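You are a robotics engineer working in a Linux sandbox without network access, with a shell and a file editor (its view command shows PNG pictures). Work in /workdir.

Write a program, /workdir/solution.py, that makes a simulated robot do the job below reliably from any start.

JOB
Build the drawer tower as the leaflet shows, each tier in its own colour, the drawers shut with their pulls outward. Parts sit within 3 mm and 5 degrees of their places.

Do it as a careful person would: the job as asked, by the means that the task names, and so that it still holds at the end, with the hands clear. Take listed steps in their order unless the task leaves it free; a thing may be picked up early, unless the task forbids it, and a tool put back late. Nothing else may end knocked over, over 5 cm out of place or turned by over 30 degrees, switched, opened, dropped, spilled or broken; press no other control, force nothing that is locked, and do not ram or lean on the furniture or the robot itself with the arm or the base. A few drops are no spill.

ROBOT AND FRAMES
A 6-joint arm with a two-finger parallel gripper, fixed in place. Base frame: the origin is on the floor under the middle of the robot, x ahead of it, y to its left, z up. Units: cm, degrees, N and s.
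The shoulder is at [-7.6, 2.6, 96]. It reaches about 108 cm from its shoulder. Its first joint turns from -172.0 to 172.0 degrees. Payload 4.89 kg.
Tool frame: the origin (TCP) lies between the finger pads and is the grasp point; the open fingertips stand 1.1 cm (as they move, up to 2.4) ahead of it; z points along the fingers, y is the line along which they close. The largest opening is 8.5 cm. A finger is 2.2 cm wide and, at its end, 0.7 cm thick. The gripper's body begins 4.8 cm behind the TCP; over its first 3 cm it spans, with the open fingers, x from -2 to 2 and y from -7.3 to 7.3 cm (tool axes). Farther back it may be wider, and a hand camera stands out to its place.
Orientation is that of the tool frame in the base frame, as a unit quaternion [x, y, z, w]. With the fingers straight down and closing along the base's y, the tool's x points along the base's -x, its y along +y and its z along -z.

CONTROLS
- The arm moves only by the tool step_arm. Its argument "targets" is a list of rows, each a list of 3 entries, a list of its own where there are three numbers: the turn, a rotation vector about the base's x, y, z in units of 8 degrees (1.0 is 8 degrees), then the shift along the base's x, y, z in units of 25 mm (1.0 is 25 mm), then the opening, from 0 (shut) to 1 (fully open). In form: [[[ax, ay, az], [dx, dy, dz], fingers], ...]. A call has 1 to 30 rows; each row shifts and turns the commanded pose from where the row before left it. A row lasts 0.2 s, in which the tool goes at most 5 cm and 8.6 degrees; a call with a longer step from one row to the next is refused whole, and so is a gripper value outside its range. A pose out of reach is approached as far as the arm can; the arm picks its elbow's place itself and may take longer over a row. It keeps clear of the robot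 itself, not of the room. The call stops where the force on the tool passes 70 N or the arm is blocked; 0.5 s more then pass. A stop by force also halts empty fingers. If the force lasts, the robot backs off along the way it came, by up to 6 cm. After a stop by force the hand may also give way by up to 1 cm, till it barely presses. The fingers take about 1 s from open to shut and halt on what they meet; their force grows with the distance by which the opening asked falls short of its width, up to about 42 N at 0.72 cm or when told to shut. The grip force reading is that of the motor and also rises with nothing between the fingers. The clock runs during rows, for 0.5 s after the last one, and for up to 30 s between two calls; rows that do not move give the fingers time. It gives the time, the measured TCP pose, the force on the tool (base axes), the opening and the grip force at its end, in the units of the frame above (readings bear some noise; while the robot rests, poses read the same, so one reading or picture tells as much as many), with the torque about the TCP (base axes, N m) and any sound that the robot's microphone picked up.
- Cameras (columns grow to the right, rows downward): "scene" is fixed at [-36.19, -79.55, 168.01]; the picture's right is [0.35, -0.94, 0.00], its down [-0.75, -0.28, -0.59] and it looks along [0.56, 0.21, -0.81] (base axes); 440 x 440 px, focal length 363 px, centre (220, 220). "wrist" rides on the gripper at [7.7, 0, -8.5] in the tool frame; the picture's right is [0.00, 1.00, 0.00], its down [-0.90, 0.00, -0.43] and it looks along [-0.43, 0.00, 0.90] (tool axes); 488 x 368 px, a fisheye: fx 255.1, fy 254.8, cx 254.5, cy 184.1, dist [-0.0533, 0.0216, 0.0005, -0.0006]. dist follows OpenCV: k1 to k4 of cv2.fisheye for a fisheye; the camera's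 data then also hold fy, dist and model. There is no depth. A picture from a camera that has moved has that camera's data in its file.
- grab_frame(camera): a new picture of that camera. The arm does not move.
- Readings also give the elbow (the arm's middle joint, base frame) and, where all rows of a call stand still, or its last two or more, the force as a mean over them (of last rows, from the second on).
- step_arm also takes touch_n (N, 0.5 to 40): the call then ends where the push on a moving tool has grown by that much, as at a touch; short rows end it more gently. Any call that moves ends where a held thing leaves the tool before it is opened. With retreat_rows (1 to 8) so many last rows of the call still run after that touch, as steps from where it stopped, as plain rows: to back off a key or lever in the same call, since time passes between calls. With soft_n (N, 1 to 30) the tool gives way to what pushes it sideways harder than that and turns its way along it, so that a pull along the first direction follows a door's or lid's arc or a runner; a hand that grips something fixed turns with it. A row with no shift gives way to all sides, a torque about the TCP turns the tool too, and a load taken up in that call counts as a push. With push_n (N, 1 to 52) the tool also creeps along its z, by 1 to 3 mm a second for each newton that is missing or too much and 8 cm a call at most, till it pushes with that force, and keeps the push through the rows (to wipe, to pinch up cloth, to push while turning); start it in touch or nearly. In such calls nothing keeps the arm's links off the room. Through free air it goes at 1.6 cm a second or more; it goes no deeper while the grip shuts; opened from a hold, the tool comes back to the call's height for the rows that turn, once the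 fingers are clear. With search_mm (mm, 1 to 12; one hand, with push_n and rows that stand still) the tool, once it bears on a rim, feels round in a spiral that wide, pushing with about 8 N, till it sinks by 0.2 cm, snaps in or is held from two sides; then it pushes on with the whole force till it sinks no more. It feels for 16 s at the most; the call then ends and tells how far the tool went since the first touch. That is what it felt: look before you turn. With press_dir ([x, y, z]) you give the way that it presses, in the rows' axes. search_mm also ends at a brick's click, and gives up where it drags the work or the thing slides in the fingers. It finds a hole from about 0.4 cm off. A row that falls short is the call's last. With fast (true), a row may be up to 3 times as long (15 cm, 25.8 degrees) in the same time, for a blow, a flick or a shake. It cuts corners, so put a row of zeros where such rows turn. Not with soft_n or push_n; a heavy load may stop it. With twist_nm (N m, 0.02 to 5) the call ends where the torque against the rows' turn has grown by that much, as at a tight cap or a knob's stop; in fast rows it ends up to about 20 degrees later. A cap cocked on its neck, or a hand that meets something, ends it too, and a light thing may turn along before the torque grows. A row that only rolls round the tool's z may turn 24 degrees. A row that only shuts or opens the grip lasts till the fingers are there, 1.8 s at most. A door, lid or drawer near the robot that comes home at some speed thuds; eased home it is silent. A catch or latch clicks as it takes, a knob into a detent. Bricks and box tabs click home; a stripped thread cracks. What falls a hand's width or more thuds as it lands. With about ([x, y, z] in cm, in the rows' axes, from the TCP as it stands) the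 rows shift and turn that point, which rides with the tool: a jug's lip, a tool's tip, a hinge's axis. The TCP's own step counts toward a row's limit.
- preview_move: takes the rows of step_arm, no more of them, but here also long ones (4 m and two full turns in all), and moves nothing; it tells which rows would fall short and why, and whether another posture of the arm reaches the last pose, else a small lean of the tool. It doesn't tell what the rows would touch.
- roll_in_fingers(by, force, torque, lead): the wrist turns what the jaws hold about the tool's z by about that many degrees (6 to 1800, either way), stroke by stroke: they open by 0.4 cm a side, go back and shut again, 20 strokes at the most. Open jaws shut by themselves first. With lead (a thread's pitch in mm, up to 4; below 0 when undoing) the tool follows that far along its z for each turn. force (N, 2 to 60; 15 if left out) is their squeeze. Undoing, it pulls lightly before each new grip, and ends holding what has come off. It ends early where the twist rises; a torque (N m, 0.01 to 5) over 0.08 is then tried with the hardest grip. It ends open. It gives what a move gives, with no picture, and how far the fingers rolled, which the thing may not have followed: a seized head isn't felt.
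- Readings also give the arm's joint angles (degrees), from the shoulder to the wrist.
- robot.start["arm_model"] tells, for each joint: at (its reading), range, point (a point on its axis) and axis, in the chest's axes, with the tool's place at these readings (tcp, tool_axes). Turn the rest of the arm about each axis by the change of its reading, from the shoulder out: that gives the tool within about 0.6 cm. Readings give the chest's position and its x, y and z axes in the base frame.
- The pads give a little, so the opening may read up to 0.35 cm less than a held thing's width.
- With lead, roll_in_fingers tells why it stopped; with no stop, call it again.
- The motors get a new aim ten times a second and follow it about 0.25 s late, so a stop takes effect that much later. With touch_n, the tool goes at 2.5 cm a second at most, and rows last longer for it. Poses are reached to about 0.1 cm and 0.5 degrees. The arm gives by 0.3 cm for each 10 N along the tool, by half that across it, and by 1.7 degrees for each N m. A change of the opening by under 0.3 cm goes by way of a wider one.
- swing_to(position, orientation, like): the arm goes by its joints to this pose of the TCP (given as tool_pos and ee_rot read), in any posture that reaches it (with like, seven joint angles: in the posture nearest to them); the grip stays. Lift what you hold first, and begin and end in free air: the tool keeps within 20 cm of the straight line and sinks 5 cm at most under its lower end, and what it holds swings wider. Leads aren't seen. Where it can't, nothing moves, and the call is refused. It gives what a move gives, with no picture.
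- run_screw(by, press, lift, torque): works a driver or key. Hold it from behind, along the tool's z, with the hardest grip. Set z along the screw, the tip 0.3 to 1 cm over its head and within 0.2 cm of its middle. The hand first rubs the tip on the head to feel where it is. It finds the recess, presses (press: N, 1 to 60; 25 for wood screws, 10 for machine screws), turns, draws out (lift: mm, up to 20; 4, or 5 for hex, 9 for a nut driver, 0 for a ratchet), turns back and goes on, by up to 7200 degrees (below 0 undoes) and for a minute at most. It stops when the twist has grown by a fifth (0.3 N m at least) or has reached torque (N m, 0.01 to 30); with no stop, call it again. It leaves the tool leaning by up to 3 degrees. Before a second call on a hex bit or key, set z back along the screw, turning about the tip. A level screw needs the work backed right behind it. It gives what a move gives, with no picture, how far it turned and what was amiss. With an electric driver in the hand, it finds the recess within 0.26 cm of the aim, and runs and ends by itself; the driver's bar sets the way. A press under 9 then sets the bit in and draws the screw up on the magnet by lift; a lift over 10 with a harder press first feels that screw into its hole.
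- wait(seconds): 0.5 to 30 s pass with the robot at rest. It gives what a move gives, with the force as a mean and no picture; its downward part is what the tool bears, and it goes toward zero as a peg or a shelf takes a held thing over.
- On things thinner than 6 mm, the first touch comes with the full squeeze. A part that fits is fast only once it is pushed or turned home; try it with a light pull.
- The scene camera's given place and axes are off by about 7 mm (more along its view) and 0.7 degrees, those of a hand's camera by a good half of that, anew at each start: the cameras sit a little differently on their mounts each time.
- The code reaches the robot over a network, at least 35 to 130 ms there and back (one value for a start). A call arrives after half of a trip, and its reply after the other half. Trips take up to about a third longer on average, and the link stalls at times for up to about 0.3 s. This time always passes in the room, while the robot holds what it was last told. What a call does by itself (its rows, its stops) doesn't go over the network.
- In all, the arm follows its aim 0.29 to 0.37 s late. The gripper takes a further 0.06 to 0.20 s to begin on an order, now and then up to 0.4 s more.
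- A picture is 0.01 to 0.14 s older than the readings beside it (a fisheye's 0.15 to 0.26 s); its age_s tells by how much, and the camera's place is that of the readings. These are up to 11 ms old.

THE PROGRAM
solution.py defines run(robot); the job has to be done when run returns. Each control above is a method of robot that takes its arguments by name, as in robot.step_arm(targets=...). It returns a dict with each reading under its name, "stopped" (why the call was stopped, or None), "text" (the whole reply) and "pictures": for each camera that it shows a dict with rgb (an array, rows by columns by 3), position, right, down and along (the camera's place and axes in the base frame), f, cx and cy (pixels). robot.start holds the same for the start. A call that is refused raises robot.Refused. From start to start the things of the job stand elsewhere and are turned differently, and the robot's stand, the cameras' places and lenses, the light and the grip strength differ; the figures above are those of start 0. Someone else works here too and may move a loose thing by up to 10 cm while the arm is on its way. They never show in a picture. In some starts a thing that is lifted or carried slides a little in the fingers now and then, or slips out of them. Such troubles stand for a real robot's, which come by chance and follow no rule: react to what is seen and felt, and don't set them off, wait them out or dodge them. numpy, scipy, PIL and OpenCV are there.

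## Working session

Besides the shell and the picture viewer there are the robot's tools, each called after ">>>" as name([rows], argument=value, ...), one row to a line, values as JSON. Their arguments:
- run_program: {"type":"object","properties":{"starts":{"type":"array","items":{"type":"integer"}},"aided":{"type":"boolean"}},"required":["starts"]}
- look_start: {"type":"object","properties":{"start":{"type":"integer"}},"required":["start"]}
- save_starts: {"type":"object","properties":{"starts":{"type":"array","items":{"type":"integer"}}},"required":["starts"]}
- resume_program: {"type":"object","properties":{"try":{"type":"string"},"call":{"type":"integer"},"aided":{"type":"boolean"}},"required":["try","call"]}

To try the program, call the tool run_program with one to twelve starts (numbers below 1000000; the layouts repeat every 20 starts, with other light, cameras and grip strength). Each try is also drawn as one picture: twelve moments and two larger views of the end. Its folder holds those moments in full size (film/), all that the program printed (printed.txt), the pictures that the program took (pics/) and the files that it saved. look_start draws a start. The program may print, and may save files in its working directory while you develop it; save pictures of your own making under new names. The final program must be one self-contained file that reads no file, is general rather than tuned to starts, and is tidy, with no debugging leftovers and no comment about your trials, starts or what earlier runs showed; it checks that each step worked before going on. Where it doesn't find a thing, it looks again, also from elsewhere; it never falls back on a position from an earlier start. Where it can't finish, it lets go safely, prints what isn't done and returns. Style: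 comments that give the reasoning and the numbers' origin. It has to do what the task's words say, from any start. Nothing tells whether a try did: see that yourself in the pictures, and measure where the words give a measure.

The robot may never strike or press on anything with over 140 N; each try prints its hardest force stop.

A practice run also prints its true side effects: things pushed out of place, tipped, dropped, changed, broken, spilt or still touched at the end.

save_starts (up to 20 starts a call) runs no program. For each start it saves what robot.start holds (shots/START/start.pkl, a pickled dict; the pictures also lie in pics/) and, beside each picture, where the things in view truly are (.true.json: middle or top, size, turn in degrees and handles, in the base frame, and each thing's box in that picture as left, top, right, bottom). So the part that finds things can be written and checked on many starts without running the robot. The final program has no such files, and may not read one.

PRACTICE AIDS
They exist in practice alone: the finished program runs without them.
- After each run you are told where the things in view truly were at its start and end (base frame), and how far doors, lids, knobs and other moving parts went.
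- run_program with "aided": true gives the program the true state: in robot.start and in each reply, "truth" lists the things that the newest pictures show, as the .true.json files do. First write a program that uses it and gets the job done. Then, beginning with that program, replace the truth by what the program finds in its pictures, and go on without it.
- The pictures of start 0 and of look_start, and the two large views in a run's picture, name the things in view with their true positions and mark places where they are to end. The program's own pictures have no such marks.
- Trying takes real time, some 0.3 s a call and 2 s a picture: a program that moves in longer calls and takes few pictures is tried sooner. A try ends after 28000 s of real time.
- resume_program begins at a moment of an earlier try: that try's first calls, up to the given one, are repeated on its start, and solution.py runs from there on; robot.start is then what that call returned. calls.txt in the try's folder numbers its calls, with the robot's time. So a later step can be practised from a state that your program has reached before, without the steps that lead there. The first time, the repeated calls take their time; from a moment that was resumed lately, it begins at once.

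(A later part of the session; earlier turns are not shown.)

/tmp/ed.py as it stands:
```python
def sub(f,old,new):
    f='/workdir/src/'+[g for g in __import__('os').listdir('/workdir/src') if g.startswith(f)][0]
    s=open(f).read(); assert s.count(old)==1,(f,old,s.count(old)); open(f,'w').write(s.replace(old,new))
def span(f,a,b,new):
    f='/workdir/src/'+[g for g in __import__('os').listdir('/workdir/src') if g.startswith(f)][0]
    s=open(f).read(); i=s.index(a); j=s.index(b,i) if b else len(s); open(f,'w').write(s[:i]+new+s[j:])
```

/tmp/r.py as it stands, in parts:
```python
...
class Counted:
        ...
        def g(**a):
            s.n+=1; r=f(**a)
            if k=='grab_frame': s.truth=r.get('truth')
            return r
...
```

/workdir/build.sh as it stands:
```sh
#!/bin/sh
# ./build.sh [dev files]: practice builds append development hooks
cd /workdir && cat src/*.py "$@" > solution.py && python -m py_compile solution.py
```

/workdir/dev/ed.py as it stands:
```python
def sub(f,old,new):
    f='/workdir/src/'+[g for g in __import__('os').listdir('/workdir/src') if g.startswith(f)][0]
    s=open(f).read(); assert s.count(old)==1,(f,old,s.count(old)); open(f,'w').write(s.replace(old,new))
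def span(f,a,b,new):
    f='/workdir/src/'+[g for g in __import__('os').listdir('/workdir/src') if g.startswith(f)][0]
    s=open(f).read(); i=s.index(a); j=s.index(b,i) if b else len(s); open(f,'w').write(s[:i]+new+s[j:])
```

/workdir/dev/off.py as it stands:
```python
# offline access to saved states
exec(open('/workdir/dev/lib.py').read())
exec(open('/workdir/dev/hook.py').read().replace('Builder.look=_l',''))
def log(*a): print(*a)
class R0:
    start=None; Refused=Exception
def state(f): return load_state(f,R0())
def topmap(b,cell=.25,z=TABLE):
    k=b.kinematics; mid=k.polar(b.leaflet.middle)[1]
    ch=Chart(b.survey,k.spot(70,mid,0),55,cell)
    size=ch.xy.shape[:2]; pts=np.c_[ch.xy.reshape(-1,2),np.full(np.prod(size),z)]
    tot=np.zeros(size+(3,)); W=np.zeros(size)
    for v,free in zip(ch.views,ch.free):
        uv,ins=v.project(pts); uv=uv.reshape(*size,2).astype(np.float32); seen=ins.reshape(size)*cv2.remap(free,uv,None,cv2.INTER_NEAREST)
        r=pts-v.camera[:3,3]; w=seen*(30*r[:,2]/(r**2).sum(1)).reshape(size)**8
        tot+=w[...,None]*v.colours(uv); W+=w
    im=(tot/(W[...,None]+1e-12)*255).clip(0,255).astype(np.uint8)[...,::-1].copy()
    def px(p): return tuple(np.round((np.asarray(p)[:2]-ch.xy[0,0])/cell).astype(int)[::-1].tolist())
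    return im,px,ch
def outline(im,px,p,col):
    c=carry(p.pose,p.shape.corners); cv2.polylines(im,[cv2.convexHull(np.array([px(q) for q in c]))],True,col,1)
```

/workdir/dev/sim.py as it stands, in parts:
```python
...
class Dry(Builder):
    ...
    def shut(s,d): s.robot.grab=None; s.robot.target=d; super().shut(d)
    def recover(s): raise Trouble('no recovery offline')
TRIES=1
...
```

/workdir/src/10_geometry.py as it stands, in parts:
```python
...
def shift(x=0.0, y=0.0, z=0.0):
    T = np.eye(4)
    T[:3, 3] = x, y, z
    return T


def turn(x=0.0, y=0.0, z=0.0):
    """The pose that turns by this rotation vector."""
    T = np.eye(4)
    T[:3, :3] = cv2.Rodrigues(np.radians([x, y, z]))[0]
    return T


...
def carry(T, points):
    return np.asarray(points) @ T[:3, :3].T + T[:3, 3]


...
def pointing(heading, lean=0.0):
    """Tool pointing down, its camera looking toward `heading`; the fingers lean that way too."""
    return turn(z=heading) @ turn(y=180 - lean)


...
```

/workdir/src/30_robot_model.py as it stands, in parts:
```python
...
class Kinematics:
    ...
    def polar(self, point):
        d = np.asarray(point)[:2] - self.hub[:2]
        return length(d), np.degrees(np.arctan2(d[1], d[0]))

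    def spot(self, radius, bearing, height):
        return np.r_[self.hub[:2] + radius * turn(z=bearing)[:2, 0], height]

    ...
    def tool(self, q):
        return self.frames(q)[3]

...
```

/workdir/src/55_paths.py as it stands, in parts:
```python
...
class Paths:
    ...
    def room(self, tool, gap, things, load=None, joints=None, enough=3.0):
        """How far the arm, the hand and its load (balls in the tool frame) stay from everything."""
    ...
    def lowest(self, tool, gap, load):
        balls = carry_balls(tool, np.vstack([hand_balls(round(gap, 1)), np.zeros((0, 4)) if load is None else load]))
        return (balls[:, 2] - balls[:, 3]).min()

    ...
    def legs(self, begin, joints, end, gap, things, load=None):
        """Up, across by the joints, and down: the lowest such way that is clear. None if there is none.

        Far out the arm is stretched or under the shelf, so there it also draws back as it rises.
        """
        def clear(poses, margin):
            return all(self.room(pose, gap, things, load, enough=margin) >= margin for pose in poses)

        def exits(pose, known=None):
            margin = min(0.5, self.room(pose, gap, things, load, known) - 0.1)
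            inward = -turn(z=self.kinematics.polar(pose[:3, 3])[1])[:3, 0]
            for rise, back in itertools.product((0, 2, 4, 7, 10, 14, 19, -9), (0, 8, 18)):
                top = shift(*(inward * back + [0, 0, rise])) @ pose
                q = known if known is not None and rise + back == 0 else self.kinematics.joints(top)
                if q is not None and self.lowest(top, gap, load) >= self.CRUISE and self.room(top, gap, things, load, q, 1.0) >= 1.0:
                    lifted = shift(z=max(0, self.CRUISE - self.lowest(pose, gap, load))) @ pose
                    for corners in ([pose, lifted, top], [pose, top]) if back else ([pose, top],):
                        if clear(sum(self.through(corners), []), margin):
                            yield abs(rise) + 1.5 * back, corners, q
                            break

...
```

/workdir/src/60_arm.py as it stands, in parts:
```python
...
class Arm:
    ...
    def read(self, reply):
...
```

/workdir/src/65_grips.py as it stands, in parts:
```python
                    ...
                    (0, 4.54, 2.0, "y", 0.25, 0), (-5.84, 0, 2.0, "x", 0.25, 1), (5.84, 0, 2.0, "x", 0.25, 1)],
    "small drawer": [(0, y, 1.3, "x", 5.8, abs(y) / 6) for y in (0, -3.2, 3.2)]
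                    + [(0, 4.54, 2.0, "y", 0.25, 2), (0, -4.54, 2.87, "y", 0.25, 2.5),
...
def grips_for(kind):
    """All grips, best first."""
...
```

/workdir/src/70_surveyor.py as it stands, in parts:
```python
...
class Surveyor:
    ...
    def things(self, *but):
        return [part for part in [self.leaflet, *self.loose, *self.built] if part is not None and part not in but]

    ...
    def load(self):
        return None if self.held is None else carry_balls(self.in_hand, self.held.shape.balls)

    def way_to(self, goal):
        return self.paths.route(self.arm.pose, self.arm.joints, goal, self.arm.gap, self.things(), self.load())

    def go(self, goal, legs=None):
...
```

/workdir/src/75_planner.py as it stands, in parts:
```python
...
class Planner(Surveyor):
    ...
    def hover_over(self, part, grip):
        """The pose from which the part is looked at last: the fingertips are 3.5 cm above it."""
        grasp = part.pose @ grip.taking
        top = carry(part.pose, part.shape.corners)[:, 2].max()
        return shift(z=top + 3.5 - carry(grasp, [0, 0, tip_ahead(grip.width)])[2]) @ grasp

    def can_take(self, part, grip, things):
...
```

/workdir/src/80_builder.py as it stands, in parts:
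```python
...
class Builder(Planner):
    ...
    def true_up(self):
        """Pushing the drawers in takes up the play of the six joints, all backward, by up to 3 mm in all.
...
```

```bash
cd /workdir && cat > /tmp/x.py <<'E'
exec(open('/workdir/dev/off.py').read())
b=state('runs/044_start1000/t140.st'); a=b.arm
print(a.pose[:3,3],b.kinematics.polar(a.pose[:3,3]),a.joints,b.held)
P=b.paths; th=b.things(); ld=b.load()
for rise in (0,1,2,3,4,5,7,10,14):
    print(rise,[round(P.room(shift(*(-turn(z=b.kinematics.polar(a.pose[:3,3])[1])[:3,0]*back+[0,0,rise]))@a.pose,a.gap,th,ld),2) for back in (0,2,4,6,8,12,18)],round(P.lowest(shift(z=rise)@a.pose,a.gap,ld)-P.CRUISE,1))
E
python /tmp/x.py
```

```text
[ 27.71 -97.78  83.62] (100.15238048051, np.float64(-77.47213776498121)) [-82.   76.9  21.3 125.5 103.5  24.2] white small drawer
0 [np.float64(0.89), np.float64(-0.13), np.float64(-1.12), np.float64(-2.1), np.float64(-1.57), np.float64(0.34), np.float64(-0.67)] -4.5
1 [np.float64(0.86), np.float64(-0.13), np.float64(-1.12), np.float64(-1.87), np.float64(-1.09), np.float64(0.84), np.float64(-0.67)] -3.5
2 [np.float64(0.85), np.float64(-0.13), np.float64(-1.12), np.float64(-1.37), np.float64(-0.81), np.float64(1.2), np.float64(-0.67)] -2.5
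3 [np.float64(0.85), np.float64(-0.13), np.float64(-1.12), np.float64(-1.23), np.float64(-0.45), np.float64(1.3), np.float64(-0.58)] -1.5
4 [np.float64(0.85), np.float64(-0.13), np.float64(-1.12), np.float64(-0.73), np.float64(0.05), np.float64(1.75), np.float64(0.25)] -0.5
5 [np.float64(0.85), np.float64(-0.13), np.float64(-1.12), np.float64(-0.55), np.float64(0.39), np.float64(2.19), np.float64(0.75)] 0.5
7 [np.float64(0.85), np.float64(-0.13), np.float64(-0.38), np.float64(0.41), np.float64(1.29), 3.0, np.float64(1.41)] 2.5
10 [-inf, np.float64(-0.05), np.float64(0.8), np.float64(1.7), np.float64(2.63), 3.0, 3.0] 5.5
14 [-inf, np.float64(1.66), np.float64(2.58), 3.0, 3.0, 3.0, 3.0] 9.5
```

```bash
cd /workdir && cat > /tmp/e2.py <<'E'
exec(open('/workdir/dev/ed.py').read())
sub('55','''        Far out the arm is stretched or under the shelf, so there it also draws back as it rises.
''','''        Far out the arm is stretched, under the shelf or beside the leaflet, so there it also draws back or aside.
''')
sub('55','''            inward = -turn(z=self.kinematics.polar(pose[:3, 3])[1])[:3, 0]
            for rise, back in itertools.product((0, 2, 4, 7, 10, 14, 19, -9), (0, 8, 18)):
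                top = shift(*(inward * back + [0, 0, rise])) @ pose
''','''            inward = turn(z=self.kinematics.polar(pose[:3, 3])[1] + 180)
            for rise, back, aside in [*itertools.product((0, 2, 4, 7, 10, 14, 19, -9), (0, 8, 18), [0]),
                                      *itertools.product((4, 7, 10), [4], (-5, 5))]:
                top = shift(*carry(inward, [back, aside, rise])) @ pose
''')
sub('55','yield abs(rise) + 1.5 * back, corners, q','yield abs(rise) + 1.5 * back + 3 * abs(aside), corners, q')
E
python /tmp/e2.py && cat > /tmp/x.py <<'E'
exec(open('/workdir/dev/off.py').read())
b=state('runs/044_start1000/t140.st'); a=b.arm
t=time.time(); l=b.way_to(shift(*b.kinematics.spot(55,-70,95))@pointing(-70)); print(l and [x[-1][:3,3] for x in l],time.time()-t)
E
python /tmp/x.py; grep -B6 -A3 "fingers met" runs/044_start1033/log.txt | cut -c1-160; sed -n 1,3p runs/044_start1033/calls.txt
```

```text
[array([ 27.71, -97.78,  88.08]), array([ 21.97, -94.96,  90.62]), array([ 18.64, -34.78,  95.  ]), array([ 24.8 , -51.69,  95.  ])] 0.9454052448272705
  slid [-0.07 -3.34  0.17 -0.11 -0.46 -0.37] [ 0.3 -0.1 -0.7]
  pushed  0.07 [ 0.4 -0.1 -0.2]
  track 85 white deck 0.68 [-0.06  0.01  0.58]
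  check 85 white small drawer 0.71 [ 0.02 -0.01  0.04 -0.04  0.11  0.19]
STEP 14 ('small drawer', 'white') 775.8 call 487
  refit 86 white small drawer 0.84 16.9 [ 0.04 -0.01  0.02 -0.   -0.   -0.11]
TROUBLE the fingers met something on their way down to the white small drawer call 495 790.3
  track 87 white deck 0.74 [-0.04 -0.    0.05]
  refit 89 blue small drawer 0.87 14.9 [ 0.12  0.14 -0.   -0.    0.    0.91]
  refit 89 blue small drawer 0.86 15.6 [ 0.05  0.06  0.   -0.    0.   -0.32]
1 0.1 s grab_frame
2 6.5 s step_arm
3 8.9 s step_arm
```

```bash
cd /workdir && python - <<'E'
exec(open('/workdir/dev/ed.py').read())
sub('65','''    "small drawer": [(0, y, 1.3, "x", 5.8''','''    "small drawer": [(0, y, 1.8, "x", 5.8''')
E
grep -l -E "LOST|left the tool" runs/*/log.txt runs/*/printed.txt 2>/dev/null; for f in $(grep -l -E "LOST" runs/*/log.txt runs/*/printed.txt 2>/dev/null); do echo == $f; grep -B4 -A1 LOST $f | cut -c1-230; done
```

```text
runs/024_start14/log.txt
runs/024_start15/log.txt
runs/025_start4/log.txt
runs/028_start3/log.txt
runs/042_start1006/log.txt
== runs/025_start4/log.txt
STEP 4 ('divider', 'yellow') 281.7 call 133
plan yellow divider 0.0 [-64.57  47.26  74.05 121.31  90.    23.69] [-49.18  18.17 124.45 142.62  90.    16.15]
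  refit 29 yellow divider 0.84 0.0 [-0.01 -0.   -0.    0.   -0.   -0.11]
  gripped 0.28 25.9 [-0.04  0.19  0.07] [ 0.02  0.01  0.01 -0.08  0.08 -0.  ]
  LOST [ 50.09 -61.76  84.84] 0.0 stopped in row 7: the held thing left the tool; the commanded pose is now the measured one
TROUBLE a part slipped out of the fingers call 143
--
  refit 45 white deck 0.95 20.7 [-0.02  0.03 -0.01  0.    0.   -0.03]
  gripped 0.4 27.7 [-0.17 -0.2   0.56] [-0.01 -0.01 -0.01 -0.11  0.12  0.02]
  lifted 0.4 [-0.08  0.05 -1.34] None
  track 46 white deck [0.91 0.9 ] [-0.02  0.03  0.01 -0.09  0.04  0.07]  [-0.01 -0.    0.03  0.1   0.03  0.02]
  LOST [50.36 12.26 88.01] 0.02 stopped in row 8: the held thing left the tool; the commanded pose is now the measured one
TROUBLE a part slipped out of the fingers call 232
== runs/028_start3/log.txt
STEP 5 ('divider', 'yellow') 403.7 call 248
plan yellow divider 3.0 [-85.81  47.6   75.56 128.95  98.17  54.48] [-68.84  38.52  92.   137.44  82.77 -46.05]
  refit 46 yellow divider 0.94 0.0 [ 0.19  0.18 -0.    0.    0.   -0.32]
  gripped 0.34 33.3 [-2.24  3.2   0.27] [-0.12 -0.18  0.08 -0.1  -0.06  0.08]
  LOST [ 21.8  -75.48  84.95] 0.0 stopped in row 7: the held thing left the tool; the commanded pose is now the measured one
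TROUBLE a part slipped out of the fingers call 261 425.2
== runs/042_start1006/log.txt
  gripped 0.41 36.6 [-0.4   0.87  0.94] [ 0.05 -0.03 -0.01 -0.1   0.06 -0.16]
  taken 15 pink base [-0.    0.05 -0.02  0.14 -0.04 -0.11]
  lifted 0.41 [-0.07 -0.24 -3.86] 96.6
  held 16 pink base 0.93 0.98 1.03  [ 0.01  0.   -0.01  0.23 -0.04  0.07]
  LOST [ 40.83 -54.6   89.61] 0.01 stopped in row 7: the held thing left the tool; the commanded pose is now the measured one
TROUBLE a part slipped out of the fingers call 41 99.1
```

```bash
cd /workdir && ./build.sh dev/hook.py && for n in 0 4 13; do python dev/sim.py $n; done 2>&1 | tail -8
```

```text
                               ^^^^^^^^^^^^^^^^^^^^^^^^^^^^^^^^^^^^^^^^^^^^^^
  File "/workdir/src/40_vision.py", line 160, in <genexpr>
    return [edges for edges in (Edges(view, parts, others) for view in views) if edges.count >= 8]
                                ~~~~~^^^^^^^^^^^^^^^^^^^^^
  File "/workdir/src/40_vision.py", line 89, in __init__
    every = 1 if length(part.middle - view.camera[:3, 3]) < 20 else 2
                                      ^^^^^^^^^^^
AttributeError: 'V' object has no attribute 'camera'
```

```bash
cd /workdir && python - <<'E'
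s=open('dev/sim.py').read()
s=s.replace("    def recover(s): raise","""    def true_up(s):
        top=s.built[12]; g=next((g for g in grips_for('top') if abs(g.tool[1,1])>.9 and s.can_take(top,g,s.things(top))),None); s.picks.append('true %s'%(g and g.cost))
        if g: s.go(s.hover_over(top,g))
    def recover(s): raise""")
open('dev/sim.py','w').write(s)
E
(python dev/sim.py 0 1 2 3 4 5 6 7 8 9 > /tmp/a.txt 2>&1 & python dev/sim.py 10 11 12 13 14 15 16 17 18 19 > /tmp/b.txt 2>&1; wait); cat /tmp/a.txt /tmp/b.txt | cut -c1-260
```

```text
0 ok (array([70., -4.]), 15) robot s 683 cpu 62 [(0.0,), 2.0, 4.0, 0.0, 0.0, 0.0, 0.0, 0.0, 1.0, 0.0, 0.0, 0.0, 0.0, 1.5, (5.5,), 1.5, 0.5, 0.5, 3.0, 'true 2.0'] []
1 ok (array([75., -3.]), 0) robot s 676 cpu 54 [(0.0,), 2.0, 3.0, 0.0, 0.0, 4.0, 0.0, 0.0, 1.0, 0.0, 0.0, 0.0, 0.0, 1.5, (0.0,), 1.5, 0.5, 0.5, 3.0, 'true 2.0'] []
2 ok (array([80.,  5.]), 0) robot s 709 cpu 54 [(0.0,), 3.0, 6.0, 0.0, 0.0, 0.0, 0.0, 0.0, 1.0, 0.0, 0.0, 0.0, 0.0, 1.5, (1.5,), 1.5, 0.5, (0.0,), 0.5, 3.0, 'true 2.0'] []
3 ok (array([72.,  0.]), 30) robot s 670 cpu 54 [(0.0,), 5.2, 9.0, 0.0, 0.0, 5.0, 0.0, 0.0, 2.0, 0.0, 0.0, 0.0, 0.0, 1.5, 1.5, 0.5, 0.5, 3.0, 'true 2.0'] []
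4 ok (array([ 50., -24.]), 0) robot s 715 cpu 38 [(0.0,), 0.0, 0.0, 0.0, 0.0, 1.0, 0.0, 0.0, 0.0, 0.0, 0.0, 0.0, 0.0, 1.5, (0.0,), 1.5, 0.5, 0.5, 0.0, 'true 2.0'] []
5 ok (array([66., -8.]), 0) robot s 717 cpu 70 [(0.0,), 0.0, 2.0, 0.0, 0.0, 0.0, 0.0, 0.0, 0.0, 0.0, 0.0, 0.0, 0.0, 1.5, (0.0,), 1.5, 0.5, (0.0,), 0.5, 1.0, 'true 2.0'] []
6 ok (array([63., -5.]), 0) robot s 662 cpu 48 [(0.0,), 0.0, 0.0, 0.0, 0.0, 0.0, 0.0, 0.0, 0.0, 0.0, 0.0, 0.0, 0.0, 1.5, (0.0,), 1.5, 0.5, 0.5, 1.0, 'true 2.0'] []
7 ok (array([64.,  5.]), 0) robot s 654 cpu 57 [(0.0,), 0.0, 1.0, 0.0, 0.0, 0.0, 0.0, 0.0, 0.0, 0.0, 0.0, 0.0, 0.0, 1.5, 1.5, 0.5, 0.5, 1.0, 'true 2.0'] []
8 ok (array([68., -8.]), 0) robot s 673 cpu 56 [(0.0,), 0.0, 0.0, 0.0, 0.0, 0.0, 0.0, 0.0, 0.0, 0.0, 0.0, 0.0, 0.0, 1.5, (1.0,), 1.5, 0.5, 0.5, 2.0, 'true 2.0'] []
9 ok (array([68., -7.]), 15) robot s 717 cpu 67 [(0.0,), 0.0, 1.0, 0.0, 0.0, 0.0, 0.0, 0.0, 0.0, 0.0, 0.0, 0.0, 0.0, (0.0,), 1.5, (4.5,), 1.5, 0.5, 0.5, 2.0, 'true 2.0'] []
10 ok (array([59., -1.]), 0) robot s 641 cpu 49 [(0.0,), 0.0, 0.0, 0.0, 0.0, 0.0, 0.0, 0.0, 0.0, 0.0, 0.0, 0.0, 0.0, 1.5, 1.5, 0.5, 0.5, 0.0, 'true 2.0'] []
11 ok (array([63., -7.]), 0) robot s 672 cpu 50 [(0.0,), 0.0, 0.0, 0.0, 0.0, 3.0, 0.0, 0.0, 0.0, 0.0, 0.0, 0.0, 0.0, 1.5, 1.5, 0.5, (0.0,), 0.5, 1.0, 'true 2.0'] []
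12 ok (array([63.,  6.]), 0) robot s 639 cpu 44 [(0.0,), 0.0, 0.0, 0.0, 0.0, 0.0, 0.0, 0.0, 0.0, 0.0, 0.0, 0.0, 0.0, 1.5, 1.5, 0.5, 0.5, 1.0, 'true 2.0'] []
13 ok (array([70.,  0.]), 0) robot s 679 cpu 56 [(0.0,), 0.0, 1.0, 0.0, 0.0, 0.0, 0.0, 0.0, 0.0, 0.0, 0.0, 0.0, 0.0, 1.5, (0.0,), 1.5, 0.5, 0.5, 2.0, 'true 2.0'] []
14 ok (array([63., -3.]), 0) robot s 646 cpu 47 [(0.0,), 0.0, 0.0, 0.0, 0.0, 0.0, 0.0, 0.0, 0.0, 0.0, 0.0, 0.0, 0.0, 1.5, 1.5, 0.5, 0.5, 1.0, 'true 2.0'] []
15 ok (array([76., -5.]), 0) robot s 685 cpu 46 [(0.0,), 2.0, 4.0, 0.0, 0.0, 5.0, 0.0, 0.0, 1.0, 0.0, 0.0, 0.0, 0.0, 1.5, (0.0,), 1.5, 0.5, 0.5, 3.0, 'true 2.0'] []
16 ok (array([68., -1.]), 0) robot s 707 cpu 53 [(0.0,), 0.0, 1.0, 0.0, 0.0, 0.0, 0.0, 0.0, 0.0, 0.0, 0.0, 0.0, 0.0, (0.0,), 1.5, (0.0,), 1.5, 0.5, 0.5, 2.0, 'true 2.0'] []
17 ok (array([68., -6.]), 0) robot s 716 cpu 55 [(0.0,), 2.0, 3.0, 0.0, 0.0, 0.0, 0.0, 0.0, 1.0, 0.0, 0.0, 0.0, 0.0, (0.0,), 1.5, (0.0,), 1.5, 0.5, 0.5, 2.0, 'true 2.0'] []
  UNREACHABLE row [ 27.15 -96.09  87.2 ] [ -77.63   84.41   12.72  120.52  123.42 -128.14] line pick
  UNREACHABLE row [ 27.15 -96.09  87.2 ] [ -77.63   84.41   12.72  120.52  123.42 -128.14] line pick
  UNREACHABLE row [ 27.15 -96.09  87.2 ] [ -77.63   84.41   12.72  120.52  123.42 -128.14] line pick
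18 ok (array([63.,  0.]), 0) robot s 687 cpu 50 [(0.0,), 3.0, 4.0, 0.0, 0.0, 0.0, 0.0, 0.0, 1.0, 0.0, 0.0, 0.0, 0.0, 1.5, (0.0,), 1.5, 0.5, 0.5, 1.0, 'true 2.0'] []
19 ok (array([68., -1.]), 0) robot s 696 cpu 59 [(0.0,), 0.0, 0.0, 0.0, 0.0, 0.0, 0.0, 0.0, 0.0, 0.0, 0.0, 0.0, 0.0, (0.0,), 1.5, (0.0,), 1.5, 0.5, 0.5, 2.0, 'true 2.0'] []
```

>>> run_program(starts=[1100,1101,1102,1103,1104,1105,1106,1107,1108,1109,1110,1111])

```text
start 1100: the program ran to its end; ended at 1125 s after 694 calls; force stops 0; side effects: none; picture: runs/046_start1100/film.png
truly, at the start (base frame, cm): tower base middle [34.6, -65.7, 77.8], turned -137.0 degrees; side panel middle [18.9, -98.1, 78.6], turned 135.0 degrees; side panel middle [16.3, -95.5, 78.6], turned 135.0 degrees; wide drawer middle [51.7, -53.7, 77.6], turned -50.0 degrees; divider middle [3.7, -82.9, 77.3], turned 135.0 degrees; divider middle [1.6, -80.8, 77.3], turned 135.0 degrees; deck middle [50.6, -32.1, 78.2], turned -50.0 degrees; side panel middle [13.8, -93.0, 78.6], turned 135.0 degrees; side panel middle [11.2, -90.4, 78.6], turned 135.0 degrees; small drawer middle [31.0, -100.3, 77.1], turned -110.0 degrees; small drawer middle [25.8, -86.0, 77.6], turned 142.0 degrees; deck middle [61.8, -45.2, 78.2], turned -50.0 degrees; side panel middle [8.7, -87.9, 78.6], turned 135.0 degrees; side panel middle [6.2, -85.3, 78.6], turned 135.0 degrees; small drawer middle [25.3, -54.0, 77.1], turned -97.0 degrees; small drawer middle [10.7, -70.1, 77.6], turned 162.0 degrees
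truly, at the end (base frame, cm): tower base middle [36.8, -63.6, 77.8], turned -154.0 degrees; side panel middle [31.0, -66.5, 78.3], turned -154.0 degrees; side panel middle [42.8, -60.7, 78.3], turned -154.0 degrees; wide drawer middle [36.6, -62.8, 78.1], turned -154.0 degrees; deck middle [36.9, -63.6, 83.3], turned -154.0 degrees; side panel middle [31.0, -66.6, 83.7], turned -154.0 degrees; side panel middle [42.8, -60.8, 83.7], turned -154.0 degrees; small drawer middle [33.7, -64.4, 83.5], turned -154.0 degrees; small drawer middle [39.3, -61.6, 83.5], turned -154.0 degrees; deck middle [36.9, -63.7, 88.7], turned -154.0 degrees; side panel middle [31.0, -66.5, 89.1], turned -154.0 degrees; side panel middle [42.8, -60.7, 89.1], turned -154.0 degrees; small drawer middle [39.2, -61.6, 88.9], turned -154.0 degrees; small drawer middle [33.8, -64.3, 88.9], turned -154.0 degrees; tower lid middle [36.9, -63.6, 92.6], turned -154.0 degrees; pen cup middle [34.9, -66.9, 95.3], turned 27.0 degrees
The tower is built and its drawers are shut.

start 1101: the program ran to its end; ended at 1229 s after 725 calls; force stops 0; side effects: none; picture: runs/046_start1101/film.png
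truly, at the start (base frame, cm): tower base middle [40.0, -70.0, 77.8], turned -88.0 degrees; side panel middle [20.0, -96.5, 78.6], turned 138.0 degrees; side panel middle [17.3, -94.1, 78.6], turned 138.0 degrees; wide drawer middle [55.2, -49.5, 77.6], turned 37.0 degrees; divider middle [4.2, -82.1, 77.3], turned 138.0 degrees; divider middle [1.9, -80.1, 77.3], turned 138.0 degrees; deck middle [54.9, -29.6, 78.2], turned -48.0 degrees; side panel middle [14.7, -91.6, 78.6], turned 138.0 degrees; side panel middle [12.0, -89.2, 78.6], turned 138.0 degrees; small drawer middle [22.4, -81.6, 77.6], turned -149.0 degrees; small drawer middle [23.6, -58.8, 77.1], turned 51.0 degrees; deck middle [66.3, -42.5, 78.2], turned -48.0 degrees; side panel middle [9.3, -86.8, 78.6], turned 138.0 degrees; side panel middle [6.7, -84.4, 78.6], turned 138.0 degrees; small drawer middle [32.3, -49.9, 77.1], turned 119.0 degrees; small drawer middle [8.0, -68.5, 77.6], turned 138.0 degrees
truly, at the end (base frame, cm): tower base middle [40.1, -63.3, 77.8], turned -136.0 degrees; side panel middle [35.4, -67.9, 78.3], turned -136.0 degrees; side panel middle [44.8, -58.8, 78.3], turned -136.0 degrees; wide drawer middle [39.5, -62.7, 78.1], turned -136.0 degrees; deck middle [40.1, -63.3, 83.3], turned -136.0 degrees; side panel middle [35.3, -67.9, 83.7], turned -136.0 degrees; side panel middle [44.8, -58.7, 83.7], turned -136.0 degrees; small drawer middle [41.8, -60.6, 83.5], turned -137.0 degrees; small drawer middle [37.2, -64.9, 83.5], turned -136.0 degrees; deck middle [40.1, -63.3, 88.7], turned -136.0 degrees; side panel middle [35.3, -67.8, 89.1], turned -136.0 degrees; side panel middle [44.8, -58.8, 89.1], turned -136.0 degrees; small drawer middle [41.8, -60.6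, 88.9], turned -136.0 degrees; small drawer middle [37.2, -64.9, 88.9], turned -136.0 degrees; tower lid middle [40.0, -63.3, 92.6], turned -136.0 degrees; pen cup middle [39.2, -67.1, 95.3], turned -46.0 degrees
Trouble: a part slipped out of the fingers.
Trouble: a part slipped out of the fingers.
Trouble: the arm stopped in row 1: the held thing left the tool; the commanded pose is now the measured one.
Trouble: a part slipped out of the fingers.
Trouble: a part slipped out of the fingers.
The tower is built and its drawers are shut.

start 1102: the program ran to its end; ended at 1301 s after 794 calls; force stops 0; side effects: none; picture: runs/046_start1102/film.png
truly, at the start (base frame, cm): tower base middle [56.4, -68.7, 77.8], turned 1.0 degrees; side panel middle [36.5, -94.5, 78.6], turned 135.0 degrees; side panel middle [34.0, -92.0, 78.6], turned 135.0 degrees; wide drawer middle [67.7, -53.0, 77.6], turned -47.0 degrees; divider middle [21.4, -79.4, 77.3], turned 135.0 degrees; divider middle [19.3, -77.3, 77.3], turned 135.0 degrees; deck middle [65.7, -31.4, 78.2], turned -47.0 degrees; side panel middle [31.4, -89.5, 78.6], turned 135.0 degrees; side panel middle [28.9, -86.9, 78.6], turned 135.0 degrees; small drawer middle [44.1, -84.3, 77.6], turned 135.0 degrees; small drawer middle [38.1, -78.2, 77.6], turned 135.0 degrees; deck middle [77.4, -44.1, 78.2], turned -47.0 degrees; side panel middle [26.4, -84.4, 78.6], turned 135.0 degrees; side panel middle [23.8, -81.8, 78.6], turned 135.0 degrees; small drawer middle [27.4, -68.4, 77.6], turned -67.0 degrees; small drawer middle [42.5, -55.3, 77.1], turned -7.0 degrees
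truly, at the end (base frame, cm): tower base middle [54.5, -63.0, 77.8], turned -142.0 degrees; side panel middle [49.4, -67.1, 78.3], turned -142.0 degrees; side panel middle [59.7, -59.0, 78.3], turned -142.0 degrees; wide drawer middle [54.0, -62.5, 78.1], turned -142.0 degrees; deck middle [54.6, -63.1, 83.3], turned -142.0 degrees; side panel middle [49.5, -67.2, 83.7], turned -142.0 degrees; side panel middle [59.8, -59.0, 83.7], turned -141.0 degrees; small drawer middle [56.6, -60.5, 83.5], turned -142.0 degrees; small drawer middle [51.7, -64.5, 83.5], turned -142.0 degrees; deck middle [54.6, -63.1, 88.7], turned -142.0 degrees; side panel middle [49.4, -67.1, 89.1], turned -142.0 degrees; side panel middle [59.7, -59.0, 89.1], turned -142.0 degrees; small drawer middle [56.6, -60.6, 88.9], turned -142.0 degrees; small drawer middle [51.6, -64.5, 88.9], turned -142.0 degrees; tower lid middle [54.6, -63.0, 92.6], turned -142.0 degrees; pen cup middle [53.3, -66.6, 95.3], turned 128.0 degrees
Trouble: the fingers met something on their way down to the blue small drawer.
Trouble: the fingers met something on their way down to the blue small drawer.
Trouble: the fingers met something on their way down to the blue small drawer.
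Trouble: the fingers met something on their way down to the blue small drawer.
Trouble: the fingers met something on their way down to the blue small drawer.
The tower is built and its drawers are shut.

start 1103: the program ran to its end; ended at 1131 s after 666 calls; force stops 0; side effects: none; picture: runs/046_start1103/film.png
truly, at the start (base frame, cm): tower base middle [54.1, -67.6, 77.8], turned 111.0 degrees; side panel middle [35.1, -96.1, 78.6], turned 129.0 degrees; side panel middle [32.8, -93.3, 78.6], turned 129.0 degrees; wide drawer middle [67.2, -51.2, 77.6], turned -46.0 degrees; divider middle [21.6, -79.5, 77.3], turned 129.0 degrees; divider middle [19.7, -77.1, 77.3], turned 129.0 degrees; deck middle [64.6, -29.7, 78.2], turned -46.0 degrees; side panel middle [30.6, -90.5, 78.6], turned 129.0 degrees; side panel middle [28.3, -87.7, 78.6], turned 129.0 degrees; small drawer middle [36.4, -51.8, 77.1], turned -76.0 degrees; small drawer middle [41.2, -81.4, 77.6], turned -136.0 degrees; deck middle [76.6, -42.1, 78.2], turned -46.0 degrees; side panel middle [26.0, -84.9, 78.6], turned 129.0 degrees; side panel middle [23.7, -82.1, 78.6], turned 129.0 degrees; small drawer middle [32.9, -73.3, 77.6], turned 129.0 degrees; small drawer middle [27.4, -66.6, 77.6], turned 129.0 degrees
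truly, at the end (base frame, cm): tower base middle [50.0, -59.0, 77.8], turned -113.0 degrees; side panel middle [47.5, -65.0, 78.3], turned -112.0 degrees; side panel middle [52.6, -53.0, 78.3], turned -113.0 degrees; wide drawer middle [49.3, -58.7, 78.1], turned -113.0 degrees; deck middle [50.1, -59.0, 83.3], turned -113.0 degrees; side panel middle [47.6, -65.1, 83.7], turned -112.0 degrees; side panel middle [52.7, -53.0, 83.7], turned -112.0 degrees; small drawer middle [50.6, -55.9, 83.5], turned -113.0 degrees; small drawer middle [48.2, -61.7, 83.5], turned -113.0 degrees; deck middle [50.2, -59.0, 88.7], turned -113.0 degrees; side panel middle [47.6, -65.1, 89.1], turned -112.0 degrees; side panel middle [52.6, -53.0, 89.1], turned -112.0 degrees; small drawer middle [48.3, -61.6, 88.9], turned -113.0 degrees; small drawer middle [50.6, -55.9, 88.9], turned -113.0 degrees; tower lid middle [50.1, -59.0, 92.6], turned -113.0 degrees; pen cup middle [50.8, -62.9, 95.3], turned 67.0 degrees
Trouble: the white small drawer does not stand as it was last seen.
The tower is built and its drawers are shut.

start 1104: the program ran to its end; ended at 1090 s after 611 calls; force stops 0; side effects: none; picture: runs/046_start1104/film.png
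truly, at the start (base frame, cm): tower base middle [44.1, -29.0, 77.8], turned 174.0 degrees; side panel middle [71.6, -60.9, 78.6], turned -178.0 degrees; side panel middle [68.0, -61.0, 78.6], turned -178.0 degrees; wide drawer middle [65.4, -3.7, 77.6], turned -3.0 degrees; divider middle [50.2, -61.6, 77.3], turned -178.0 degrees; divider middle [47.2, -61.7, 77.3], turned -178.0 degrees; deck middle [49.0, 10.4, 78.2], turned -3.0 degrees; side panel middle [64.4, -61.2, 78.6], turned -178.0 degrees; side panel middle [60.8, -61.3, 78.6], turned -178.0 degrees; small drawer middle [57.7, -17.6, 77.1], turned -89.0 degrees; small drawer middle [71.6, -25.8, 77.1], turned 2.0 degrees; deck middle [66.2, 9.4, 78.2], turned -3.0 degrees; side panel middle [57.2, -61.4, 78.6], turned -178.0 degrees; side panel middle [53.6, -61.5, 78.6], turned -178.0 degrees; small drawer middle [52.1, -48.9, 77.6], turned -178.0 degrees; small drawer middle [43.5, -49.2, 77.6], turned -178.0 degrees
truly, at the end (base frame, cm): tower base middle [47.4, -27.2, 77.8], turned -123.0 degrees; side panel middle [43.8, -32.6, 78.3], turned -123.0 degrees; side panel middle [51.0, -21.7, 78.3], turned -123.0 degrees; wide drawer middle [46.7, -26.8, 78.1], turned -123.0 degrees; deck middle [47.4, -27.2, 83.3], turned -123.0 degrees; side panel middle [43.8, -32.7, 83.7], turned -123.0 degrees; side panel middle [51.0, -21.7, 83.7], turned -123.0 degrees; small drawer middle [45.0, -29.4, 83.5], turned -124.0 degrees; small drawer middle [48.5, -24.2, 83.5], turned -123.0 degrees; deck middle [47.4, -27.2, 88.7], turned -123.0 degrees; side panel middle [43.8, -32.7, 89.1], turned -123.0 degrees; side panel middle [51.0, -21.7, 89.1], turned -123.0 degrees; small drawer middle [44.9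, -29.4, 88.9], turned -123.0 degrees; small drawer middle [48.4, -24.2, 88.9], turned -123.0 degrees; tower lid middle [47.4, -27.2, 92.6], turned -123.0 degrees; pen cup middle [47.4, -31.1, 95.3], turned 147.0 degrees
The tower is built and its drawers are shut.

start 1105: the program ran to its end; ended at 1136 s after 684 calls; force stops 0; side effects: none; picture: runs/046_start1105/film.png
truly, at the start (base frame, cm): tower base middle [35.3, -54.1, 77.8], turned -31.0 degrees; side panel middle [22.7, -91.8, 78.6], turned 128.0 degrees; side panel middle [20.4, -89.0, 78.6], turned 128.0 degrees; wide drawer middle [61.2, -47.2, 77.6], turned -45.0 degrees; divider middle [9.4, -75.0, 77.3], turned 128.0 degrees; divider middle [7.5, -72.7, 77.3], turned 128.0 degrees; deck middle [58.4, -25.8, 78.2], turned -45.0 degrees; side panel middle [18.2, -86.1, 78.6], turned 128.0 degrees; side panel middle [16.0, -83.3, 78.6], turned 128.0 degrees; small drawer middle [33.6, -80.4, 77.6], turned 41.0 degrees; small drawer middle [53.6, -63.5, 77.1], turned 43.0 degrees; deck middle [70.5, -38.0, 78.2], turned -45.0 degrees; side panel middle [13.7, -80.5, 78.6], turned 128.0 degrees; side panel middle [11.5, -77.7, 78.6], turned 128.0 degrees; small drawer middle [20.7, -69.0, 77.6], turned 128.0 degrees; small drawer middle [15.4, -62.2, 77.6], turned 128.0 degrees
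truly, at the end (base frame, cm): tower base middle [35.7, -53.9, 77.8], turned -151.0 degrees; side panel middle [30.0, -57.1, 78.3], turned -151.0 degrees; side panel middle [41.4, -50.8, 78.3], turned -151.0 degrees; wide drawer middle [35.3, -53.2, 78.1], turned -151.0 degrees; deck middle [35.7, -54.0, 83.3], turned -151.0 degrees; side panel middle [29.9, -57.2, 83.7], turned -151.0 degrees; side panel middle [41.4, -50.9, 83.7], turned -151.0 degrees; small drawer middle [32.6, -54.9, 83.5], turned -151.0 degrees; small drawer middle [38.0, -51.9, 83.5], turned -151.0 degrees; deck middle [35.6, -54.1, 88.7], turned -151.0 degrees; side panel middle [29.8, -57.2, 89.1], turned -151.0 degrees; side panel middle [41.4, -50.9, 89.1], turned -151.0 degrees; small drawer middle [32.5, -54.9, 88.9], turned -152.0 degrees; small drawer middle [38.0, -51.9, 88.9], turned -151.0 degrees; tower lid middle [35.6, -54.0, 92.6], turned -151.0 degrees; pen cup middle [33.7, -57.5, 95.3], turned -61.0 degrees
The tower is built and its drawers are shut.

start 1106: the program ran to its end; ended at 1075 s after 631 calls; force stops 0; side effects: none; picture: runs/046_start1106/film.png
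truly, at the start (base frame, cm): tower base middle [36.5, -56.7, 77.8], turned -63.0 degrees; side panel middle [22.4, -87.5, 78.6], turned 135.0 degrees; side panel middle [19.9, -84.9, 78.6], turned 135.0 degrees; wide drawer middle [52.8, -45.7, 77.6], turned -47.0 degrees; divider middle [7.3, -72.3, 77.3], turned 135.0 degrees; divider middle [5.2, -70.2, 77.3], turned 135.0 degrees; deck middle [50.7, -24.2, 78.2], turned -47.0 degrees; side panel middle [17.3, -82.4, 78.6], turned 135.0 degrees; side panel middle [14.8, -79.8, 78.6], turned 135.0 degrees; small drawer middle [30.0, -77.2, 77.6], turned 135.0 degrees; small drawer middle [23.9, -71.1, 77.6], turned 135.0 degrees; deck middle [62.4, -36.8, 78.2], turned -47.0 degrees; side panel middle [12.2, -77.3, 78.6], turned 135.0 degrees; side panel middle [9.7, -74.7, 78.6], turned 135.0 degrees; small drawer middle [12.2, -61.5, 77.6], turned -111.0 degrees; small drawer middle [24.1, -46.1, 77.1], turned -158.0 degrees
truly, at the end (base frame, cm): tower base middle [39.3, -57.0, 77.8], turned -150.0 degrees; side panel middle [33.7, -60.3, 78.3], turned -149.0 degrees; side panel middle [44.9, -53.7, 78.3], turned -149.0 degrees; wide drawer middle [38.9, -56.3, 78.1], turned -149.0 degrees; deck middle [39.3, -57.0, 83.3], turned -149.0 degrees; side panel middle [33.7, -60.4, 83.7], turned -149.0 degrees; side panel middle [45.0, -53.7, 83.7], turned -150.0 degrees; small drawer middle [41.7, -54.7, 83.5], turned -149.0 degrees; small drawer middle [36.2, -58.0, 83.5], turned -149.0 degrees; deck middle [39.4, -57.1, 88.7], turned -149.0 degrees; side panel middle [33.8, -60.4, 89.1], turned -149.0 degrees; side panel middle [45.1, -53.8, 89.1], turned -150.0 degrees; small drawer middle [36.3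, -57.9, 88.9], turned -149.0 degrees; small drawer middle [41.7, -54.7, 88.9], turned -149.0 degrees; tower lid middle [39.4, -57.1, 92.6], turned -149.0 degrees; pen cup middle [37.7, -60.5, 95.3], turned 31.0 degrees
The tower is built and its drawers are shut.

start 1107: the program ran to its end; ended at 1133 s after 647 calls; force stops 0; side effects: none; picture: runs/046_start1107/film.png
truly, at the start (base frame, cm): tower base middle [43.3, -51.1, 77.8], turned 132.0 degrees; side panel middle [26.0, -89.2, 78.6], turned 136.0 degrees; side panel middle [23.4, -86.7, 78.6], turned 136.0 degrees; wide drawer middle [64.1, -43.8, 77.6], turned -37.0 degrees; divider middle [10.5, -74.4, 77.3], turned 136.0 degrees; divider middle [8.3, -72.3, 77.3], turned 136.0 degrees; deck middle [58.2, -23.0, 78.2], turned -37.0 degrees; side panel middle [20.8, -84.2, 78.6], turned 136.0 degrees; side panel middle [18.2, -81.7, 78.6], turned 136.0 degrees; small drawer middle [50.4, -67.6, 77.1], turned 91.0 degrees; small drawer middle [31.7, -77.1, 77.6], turned 131.0 degrees; deck middle [72.0, -33.2, 78.2], turned -37.0 degrees; side panel middle [15.6, -79.3, 78.6], turned 136.0 degrees; side panel middle [12.9, -76.8, 78.6], turned 136.0 degrees; small drawer middle [20.9, -66.9, 77.6], turned 136.0 degrees; small drawer middle [14.7, -60.9, 77.6], turned 136.0 degrees
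truly, at the end (base frame, cm): tower base middle [43.9, -50.5, 77.8], turned -143.0 degrees; side panel middle [38.7, -54.4, 78.3], turned -143.0 degrees; side panel middle [49.1, -46.5, 78.3], turned -143.0 degrees; wide drawer middle [43.4, -49.8, 78.1], turned -143.0 degrees; deck middle [44.0, -50.5, 83.3], turned -143.0 degrees; side panel middle [38.8, -54.5, 83.7], turned -143.0 degrees; side panel middle [49.2, -46.5, 83.7], turned -143.0 degrees; small drawer middle [46.0, -48.0, 83.5], turned -143.0 degrees; small drawer middle [41.0, -51.7, 83.5], turned -142.0 degrees; deck middle [44.0, -50.5, 88.7], turned -142.0 degrees; side panel middle [38.8, -54.5, 89.1], turned -142.0 degrees; side panel middle [49.2, -46.5, 89.1], turned -143.0 degrees; small drawer middle [41.1, -51.8, 88.9], turned -142.0 degrees; small drawer middle [46.1, -48.0, 88.9], turned -142.0 degrees; tower lid middle [44.0, -50.4, 92.6], turned -142.0 degrees; pen cup middle [42.7, -54.1, 95.3], turned -142.0 degrees
Trouble: the pink base does not stand as it was last seen.
The tower is built and its drawers are shut.

start 1108: the program ran to its end; ended at 1053 s after 621 calls; force stops 0; side effects: none; picture: runs/046_start1108/film.png
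truly, at the start (base frame, cm): tower base middle [35.8, -55.9, 77.8], turned 152.0 degrees; side panel middle [20.6, -86.6, 78.6], turned 135.0 degrees; side panel middle [18.1, -84.1, 78.6], turned 135.0 degrees; wide drawer middle [54.6, -45.0, 77.6], turned -51.0 degrees; divider middle [5.4, -71.6, 77.3], turned 135.0 degrees; divider middle [3.3, -69.4, 77.3], turned 135.0 degrees; deck middle [54.1, -23.3, 78.2], turned -51.0 degrees; side panel middle [15.5, -81.5, 78.6], turned 135.0 degrees; side panel middle [13.0, -79.0, 78.6], turned 135.0 degrees; small drawer middle [23.3, -68.5, 77.6], turned 140.0 degrees; small drawer middle [36.6, -87.0, 77.1], turned 134.0 degrees; deck middle [64.9, -36.7, 78.2], turned -51.0 degrees; side panel middle [10.4, -76.5, 78.6], turned 135.0 degrees; side panel middle [7.8, -73.9, 78.6], turned 135.0 degrees; small drawer middle [16.0, -64.2, 77.6], turned 135.0 degrees; small drawer middle [9.8, -58.1, 77.6], turned 135.0 degrees
truly, at the end (base frame, cm): tower base middle [39.5, -53.4, 77.8], turned -147.0 degrees; side panel middle [34.0, -57.0, 78.3], turned -147.0 degrees; side panel middle [45.0, -49.9, 78.3], turned -147.0 degrees; wide drawer middle [39.1, -52.8, 78.1], turned -147.0 degrees; deck middle [39.5, -53.5, 83.3], turned -147.0 degrees; side panel middle [34.0, -57.1, 83.7], turned -147.0 degrees; side panel middle [45.0, -50.0, 83.7], turned -148.0 degrees; small drawer middle [36.4, -54.6, 83.5], turned -147.0 degrees; small drawer middle [41.8, -51.2, 83.5], turned -147.0 degrees; deck middle [39.5, -53.5, 88.7], turned -147.0 degrees; side panel middle [33.9, -57.0, 89.1], turned -147.0 degrees; side panel middle [45.0, -49.9, 89.1], turned -147.0 degrees; small drawer middle [36.4, -54.6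, 88.9], turned -147.0 degrees; small drawer middle [41.6, -51.1, 88.9], turned -147.0 degrees; tower lid middle [39.4, -53.4, 92.6], turned -147.0 degrees; pen cup middle [37.8, -56.9, 95.3], turned 123.0 degrees
The tower is built and its drawers are shut.

start 1109: the program ran to its end; ended at 3573 s after 2369 calls; force stops 0; side effects: none; picture: runs/046_start1109/film.png
truly, at the start (base frame, cm): tower base middle [42.5, -61.9, 77.8], turned -90.0 degrees; side panel middle [25.9, -91.0, 78.6], turned 135.0 degrees; side panel middle [23.4, -88.5, 78.6], turned 135.0 degrees; wide drawer middle [30.4, -50.3, 77.1], turned -134.0 degrees; divider middle [10.8, -75.9, 77.3], turned 135.0 degrees; divider middle [8.7, -73.8, 77.3], turned 135.0 degrees; deck middle [53.9, -27.1, 78.2], turned -48.0 degrees; side panel middle [20.8, -85.9, 78.6], turned 135.0 degrees; side panel middle [18.3, -83.4, 78.6], turned 135.0 degrees; small drawer middle [44.4, -95.7, 77.1], turned 27.0 degrees; small drawer middle [27.5, -74.6, 77.6], turned 135.0 degrees; deck middle [57.0, -45.9, 78.2], turned -132.0 degrees; side panel middle [15.8, -80.8, 78.6], turned 135.0 degrees; side panel middle [13.2, -78.3, 78.6], turned 135.0 degrees; small drawer middle [21.4, -68.6, 77.6], turned 135.0 degrees; small drawer middle [15.3, -62.5, 77.6], turned 135.0 degrees
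truly, at the end (base frame, cm): tower base middle [42.6, -61.2, 77.8], turned -149.0 degrees; side panel middle [37.1, -64.6, 78.3], turned -149.0 degrees; side panel middle [48.3, -57.8, 78.3], turned 31.0 degrees; wide drawer middle [42.1, -60.3, 78.1], turned -148.0 degrees; deck middle [42.7, -61.2, 83.3], turned -149.0 degrees; side panel middle [48.4, -57.8, 83.7], turned -149.0 degrees; side panel middle [37.2, -64.7, 83.7], turned -149.0 degrees; small drawer middle [45.1, -34.8, 77.6], turned -150.0 degrees; small drawer middle [44.9, -58.9, 83.5], turned -148.0 degrees; deck middle [42.9, -61.3, 88.7], turned -149.0 degrees; side panel middle [48.4, -57.8, 89.1], turned -149.0 degrees; small drawer middle [21.4, -68.6, 77.6], turned 135.0 degrees; small drawer middle [15.3, -62.5, 77.6], turned 135.0 degrees; tower lid middle [42.9, -61.5, 93.3], turned -148.0 degrees; pen cup middle [-7.9, -83.4, 78.1], turned -50.0 degrees; deck tray middle [54.7, -38.0, 75.6], turned -48.0 degrees
Trouble: the pink side does not stand as it was last seen.
Trouble: the white deck is not seen where it was built.
Trouble: the white deck is not seen where it was built.
Trouble: no white side was found.
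Trouble: the blue top does not stand as it was last seen.
Trouble: the fingers met something on their way down to the blue top.
Trouble: the fingers met something on their way down to the blue top.
Trouble: the fingers met something on their way down to the blue top.
Trouble: the white small drawer catches on the tower.
Trouble: the white small drawer catches on the tower.
Trouble: the white small drawer catches on the tower.
Trouble: the white small drawer catches on the tower.
Trouble: the white small drawer catches on the tower.
Trouble: the white small drawer catches on the tower.
Trouble: the white small drawer catches on the tower.
Trouble: the white small drawer catches on the tower.
Trouble: the white small drawer does not stand as it was last seen.
Trouble: the white small drawer catches on the tower.
Trouble: the white small drawer catches on the tower.
Stopped: 7 tries in a row failed. Not done: white small drawer, blue small drawer, blue small drawer, pink cup.

start 1110: the program ran to its end; ended at 1172 s after 724 calls; force stops 0; side effects: none; picture: runs/046_start1110/film.png
truly, at the start (base frame, cm): tower base middle [64.8, -13.8, 77.8], turned 135.0 degrees; side panel middle [71.2, -51.0, 78.6], turned 173.0 degrees; side panel middle [67.6, -50.5, 78.6], turned 173.0 degrees; wide drawer middle [66.4, 9.6, 77.6], turned 3.0 degrees; divider middle [49.9, -48.4, 77.3], turned 173.0 degrees; divider middle [47.0, -48.0, 77.3], turned 173.0 degrees; deck middle [48.5, 21.7, 78.2], turned 3.0 degrees; side panel middle [64.0, -50.1, 78.6], turned 173.0 degrees; side panel middle [60.5, -49.7, 78.6], turned 173.0 degrees; small drawer middle [70.8, -38.2, 77.6], turned 173.0 degrees; small drawer middle [62.3, -37.1, 77.6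], turned 173.0 degrees; deck middle [65.7, 22.7, 78.2], turned 3.0 degrees; side panel middle [56.9, -49.2, 78.6], turned 173.0 degrees; side panel middle [53.3, -48.8, 78.6], turned 173.0 degrees; small drawer middle [46.4, -16.6, 77.1], turned -41.0 degrees; small drawer middle [45.2, -35.1, 77.6], turned 173.0 degrees
truly, at the end (base frame, cm): tower base middle [66.4, -10.9, 77.8], turned -85.0 degrees; side panel middle [67.0, -17.4, 78.3], turned -85.0 degrees; side panel middle [65.9, -4.4, 78.3], turned -85.0 degrees; wide drawer middle [65.6, -11.1, 78.1], turned -85.0 degrees; deck middle [66.5, -10.9, 83.3], turned -85.0 degrees; side panel middle [67.1, -17.5, 83.7], turned -85.0 degrees; side panel middle [65.9, -4.4, 83.7], turned -85.0 degrees; small drawer middle [65.5, -7.9, 83.5], turned -85.0 degrees; small drawer middle [66.0, -14.1, 83.5], turned -85.0 degrees; deck middle [66.6, -11.0, 88.7], turned -85.0 degrees; side panel middle [67.1, -17.5, 89.1], turned -85.0 degrees; side panel middle [65.9, -4.4, 89.1], turned -85.0 degrees; small drawer middle [65.6, -8.0, 88.9], turned -85.0 degrees; small drawer middle [66.1, -14.2, 88.9], turned -85.0 degrees; tower lid middle [66.5, -11.0, 92.6], turned -85.0 degrees; pen cup middle [68.9, -14.0, 95.3], turned -84.0 degrees
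Trouble: the white small drawer does not stand as it was last seen.
Trouble: a part slipped out of the fingers.
The tower is built and its drawers are shut.

start 1111: the program ran to its end; ended at 1075 s after 663 calls; force stops 0; side effects: none; picture: runs/046_start1111/film.png
truly, at the start (base frame, cm): tower base middle [39.5, -54.1, 77.8], turned -118.0 degrees; side panel middle [21.5, -87.7, 78.6], turned 136.0 degrees; side panel middle [18.9, -85.3, 78.6], turned 136.0 degrees; wide drawer middle [29.8, -37.9, 77.1], turned -141.0 degrees; divider middle [6.0, -73.0, 77.3], turned 136.0 degrees; divider middle [3.9, -70.9, 77.3], turned 136.0 degrees; deck middle [54.9, -21.5, 78.2], turned -44.0 degrees; side panel middle [16.3, -82.8, 78.6], turned 136.0 degrees; side panel middle [13.7, -80.3, 78.6], turned 136.0 degrees; small drawer middle [28.9, -77.3, 77.6], turned 136.0 degrees; small drawer middle [22.6, -71.3, 77.6], turned 136.0 degrees; deck middle [67.4, -33.4, 78.2], turned -44.0 degrees; side panel middle [11.1, -77.8, 78.6], turned 136.0 degrees; side panel middle [8.5, -75.3, 78.6], turned 136.0 degrees; small drawer middle [21.7, -49.6, 77.1], turned 55.0 degrees; small drawer middle [10.2, -59.5, 77.6], turned 136.0 degrees
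truly, at the end (base frame, cm): tower base middle [41.1, -52.4, 77.8], turned -146.0 degrees; side panel middle [35.7, -56.2, 78.3], turned -145.0 degrees; side panel middle [46.5, -48.7, 78.3], turned -145.0 degrees; wide drawer middle [40.6, -51.8, 78.1], turned -145.0 degrees; deck middle [41.1, -52.5, 83.3], turned -145.0 degrees; side panel middle [35.8, -56.3, 83.7], turned -145.0 degrees; side panel middle [46.5, -48.8, 83.7], turned -146.0 degrees; small drawer middle [38.1, -53.7, 83.5], turned -145.0 degrees; small drawer middle [43.3, -50.1, 83.5], turned -145.0 degrees; deck middle [41.2, -52.5, 88.7], turned -145.0 degrees; side panel middle [35.7, -56.3, 89.1], turned -145.0 degrees; side panel middle [46.5, -48.7, 89.1], turned -145.0 degrees; small drawer middle [38.1, -53.7, 88.9], turned -145.0 degrees; small drawer middle [43.2, -50.1, 88.9], turned -145.0 degrees; tower lid middle [41.1, -52.5, 92.6], turned -145.0 degrees; pen cup middle [39.8, -56.1, 95.3], turned -55.0 degrees
The tower is built and its drawers are shut.
```

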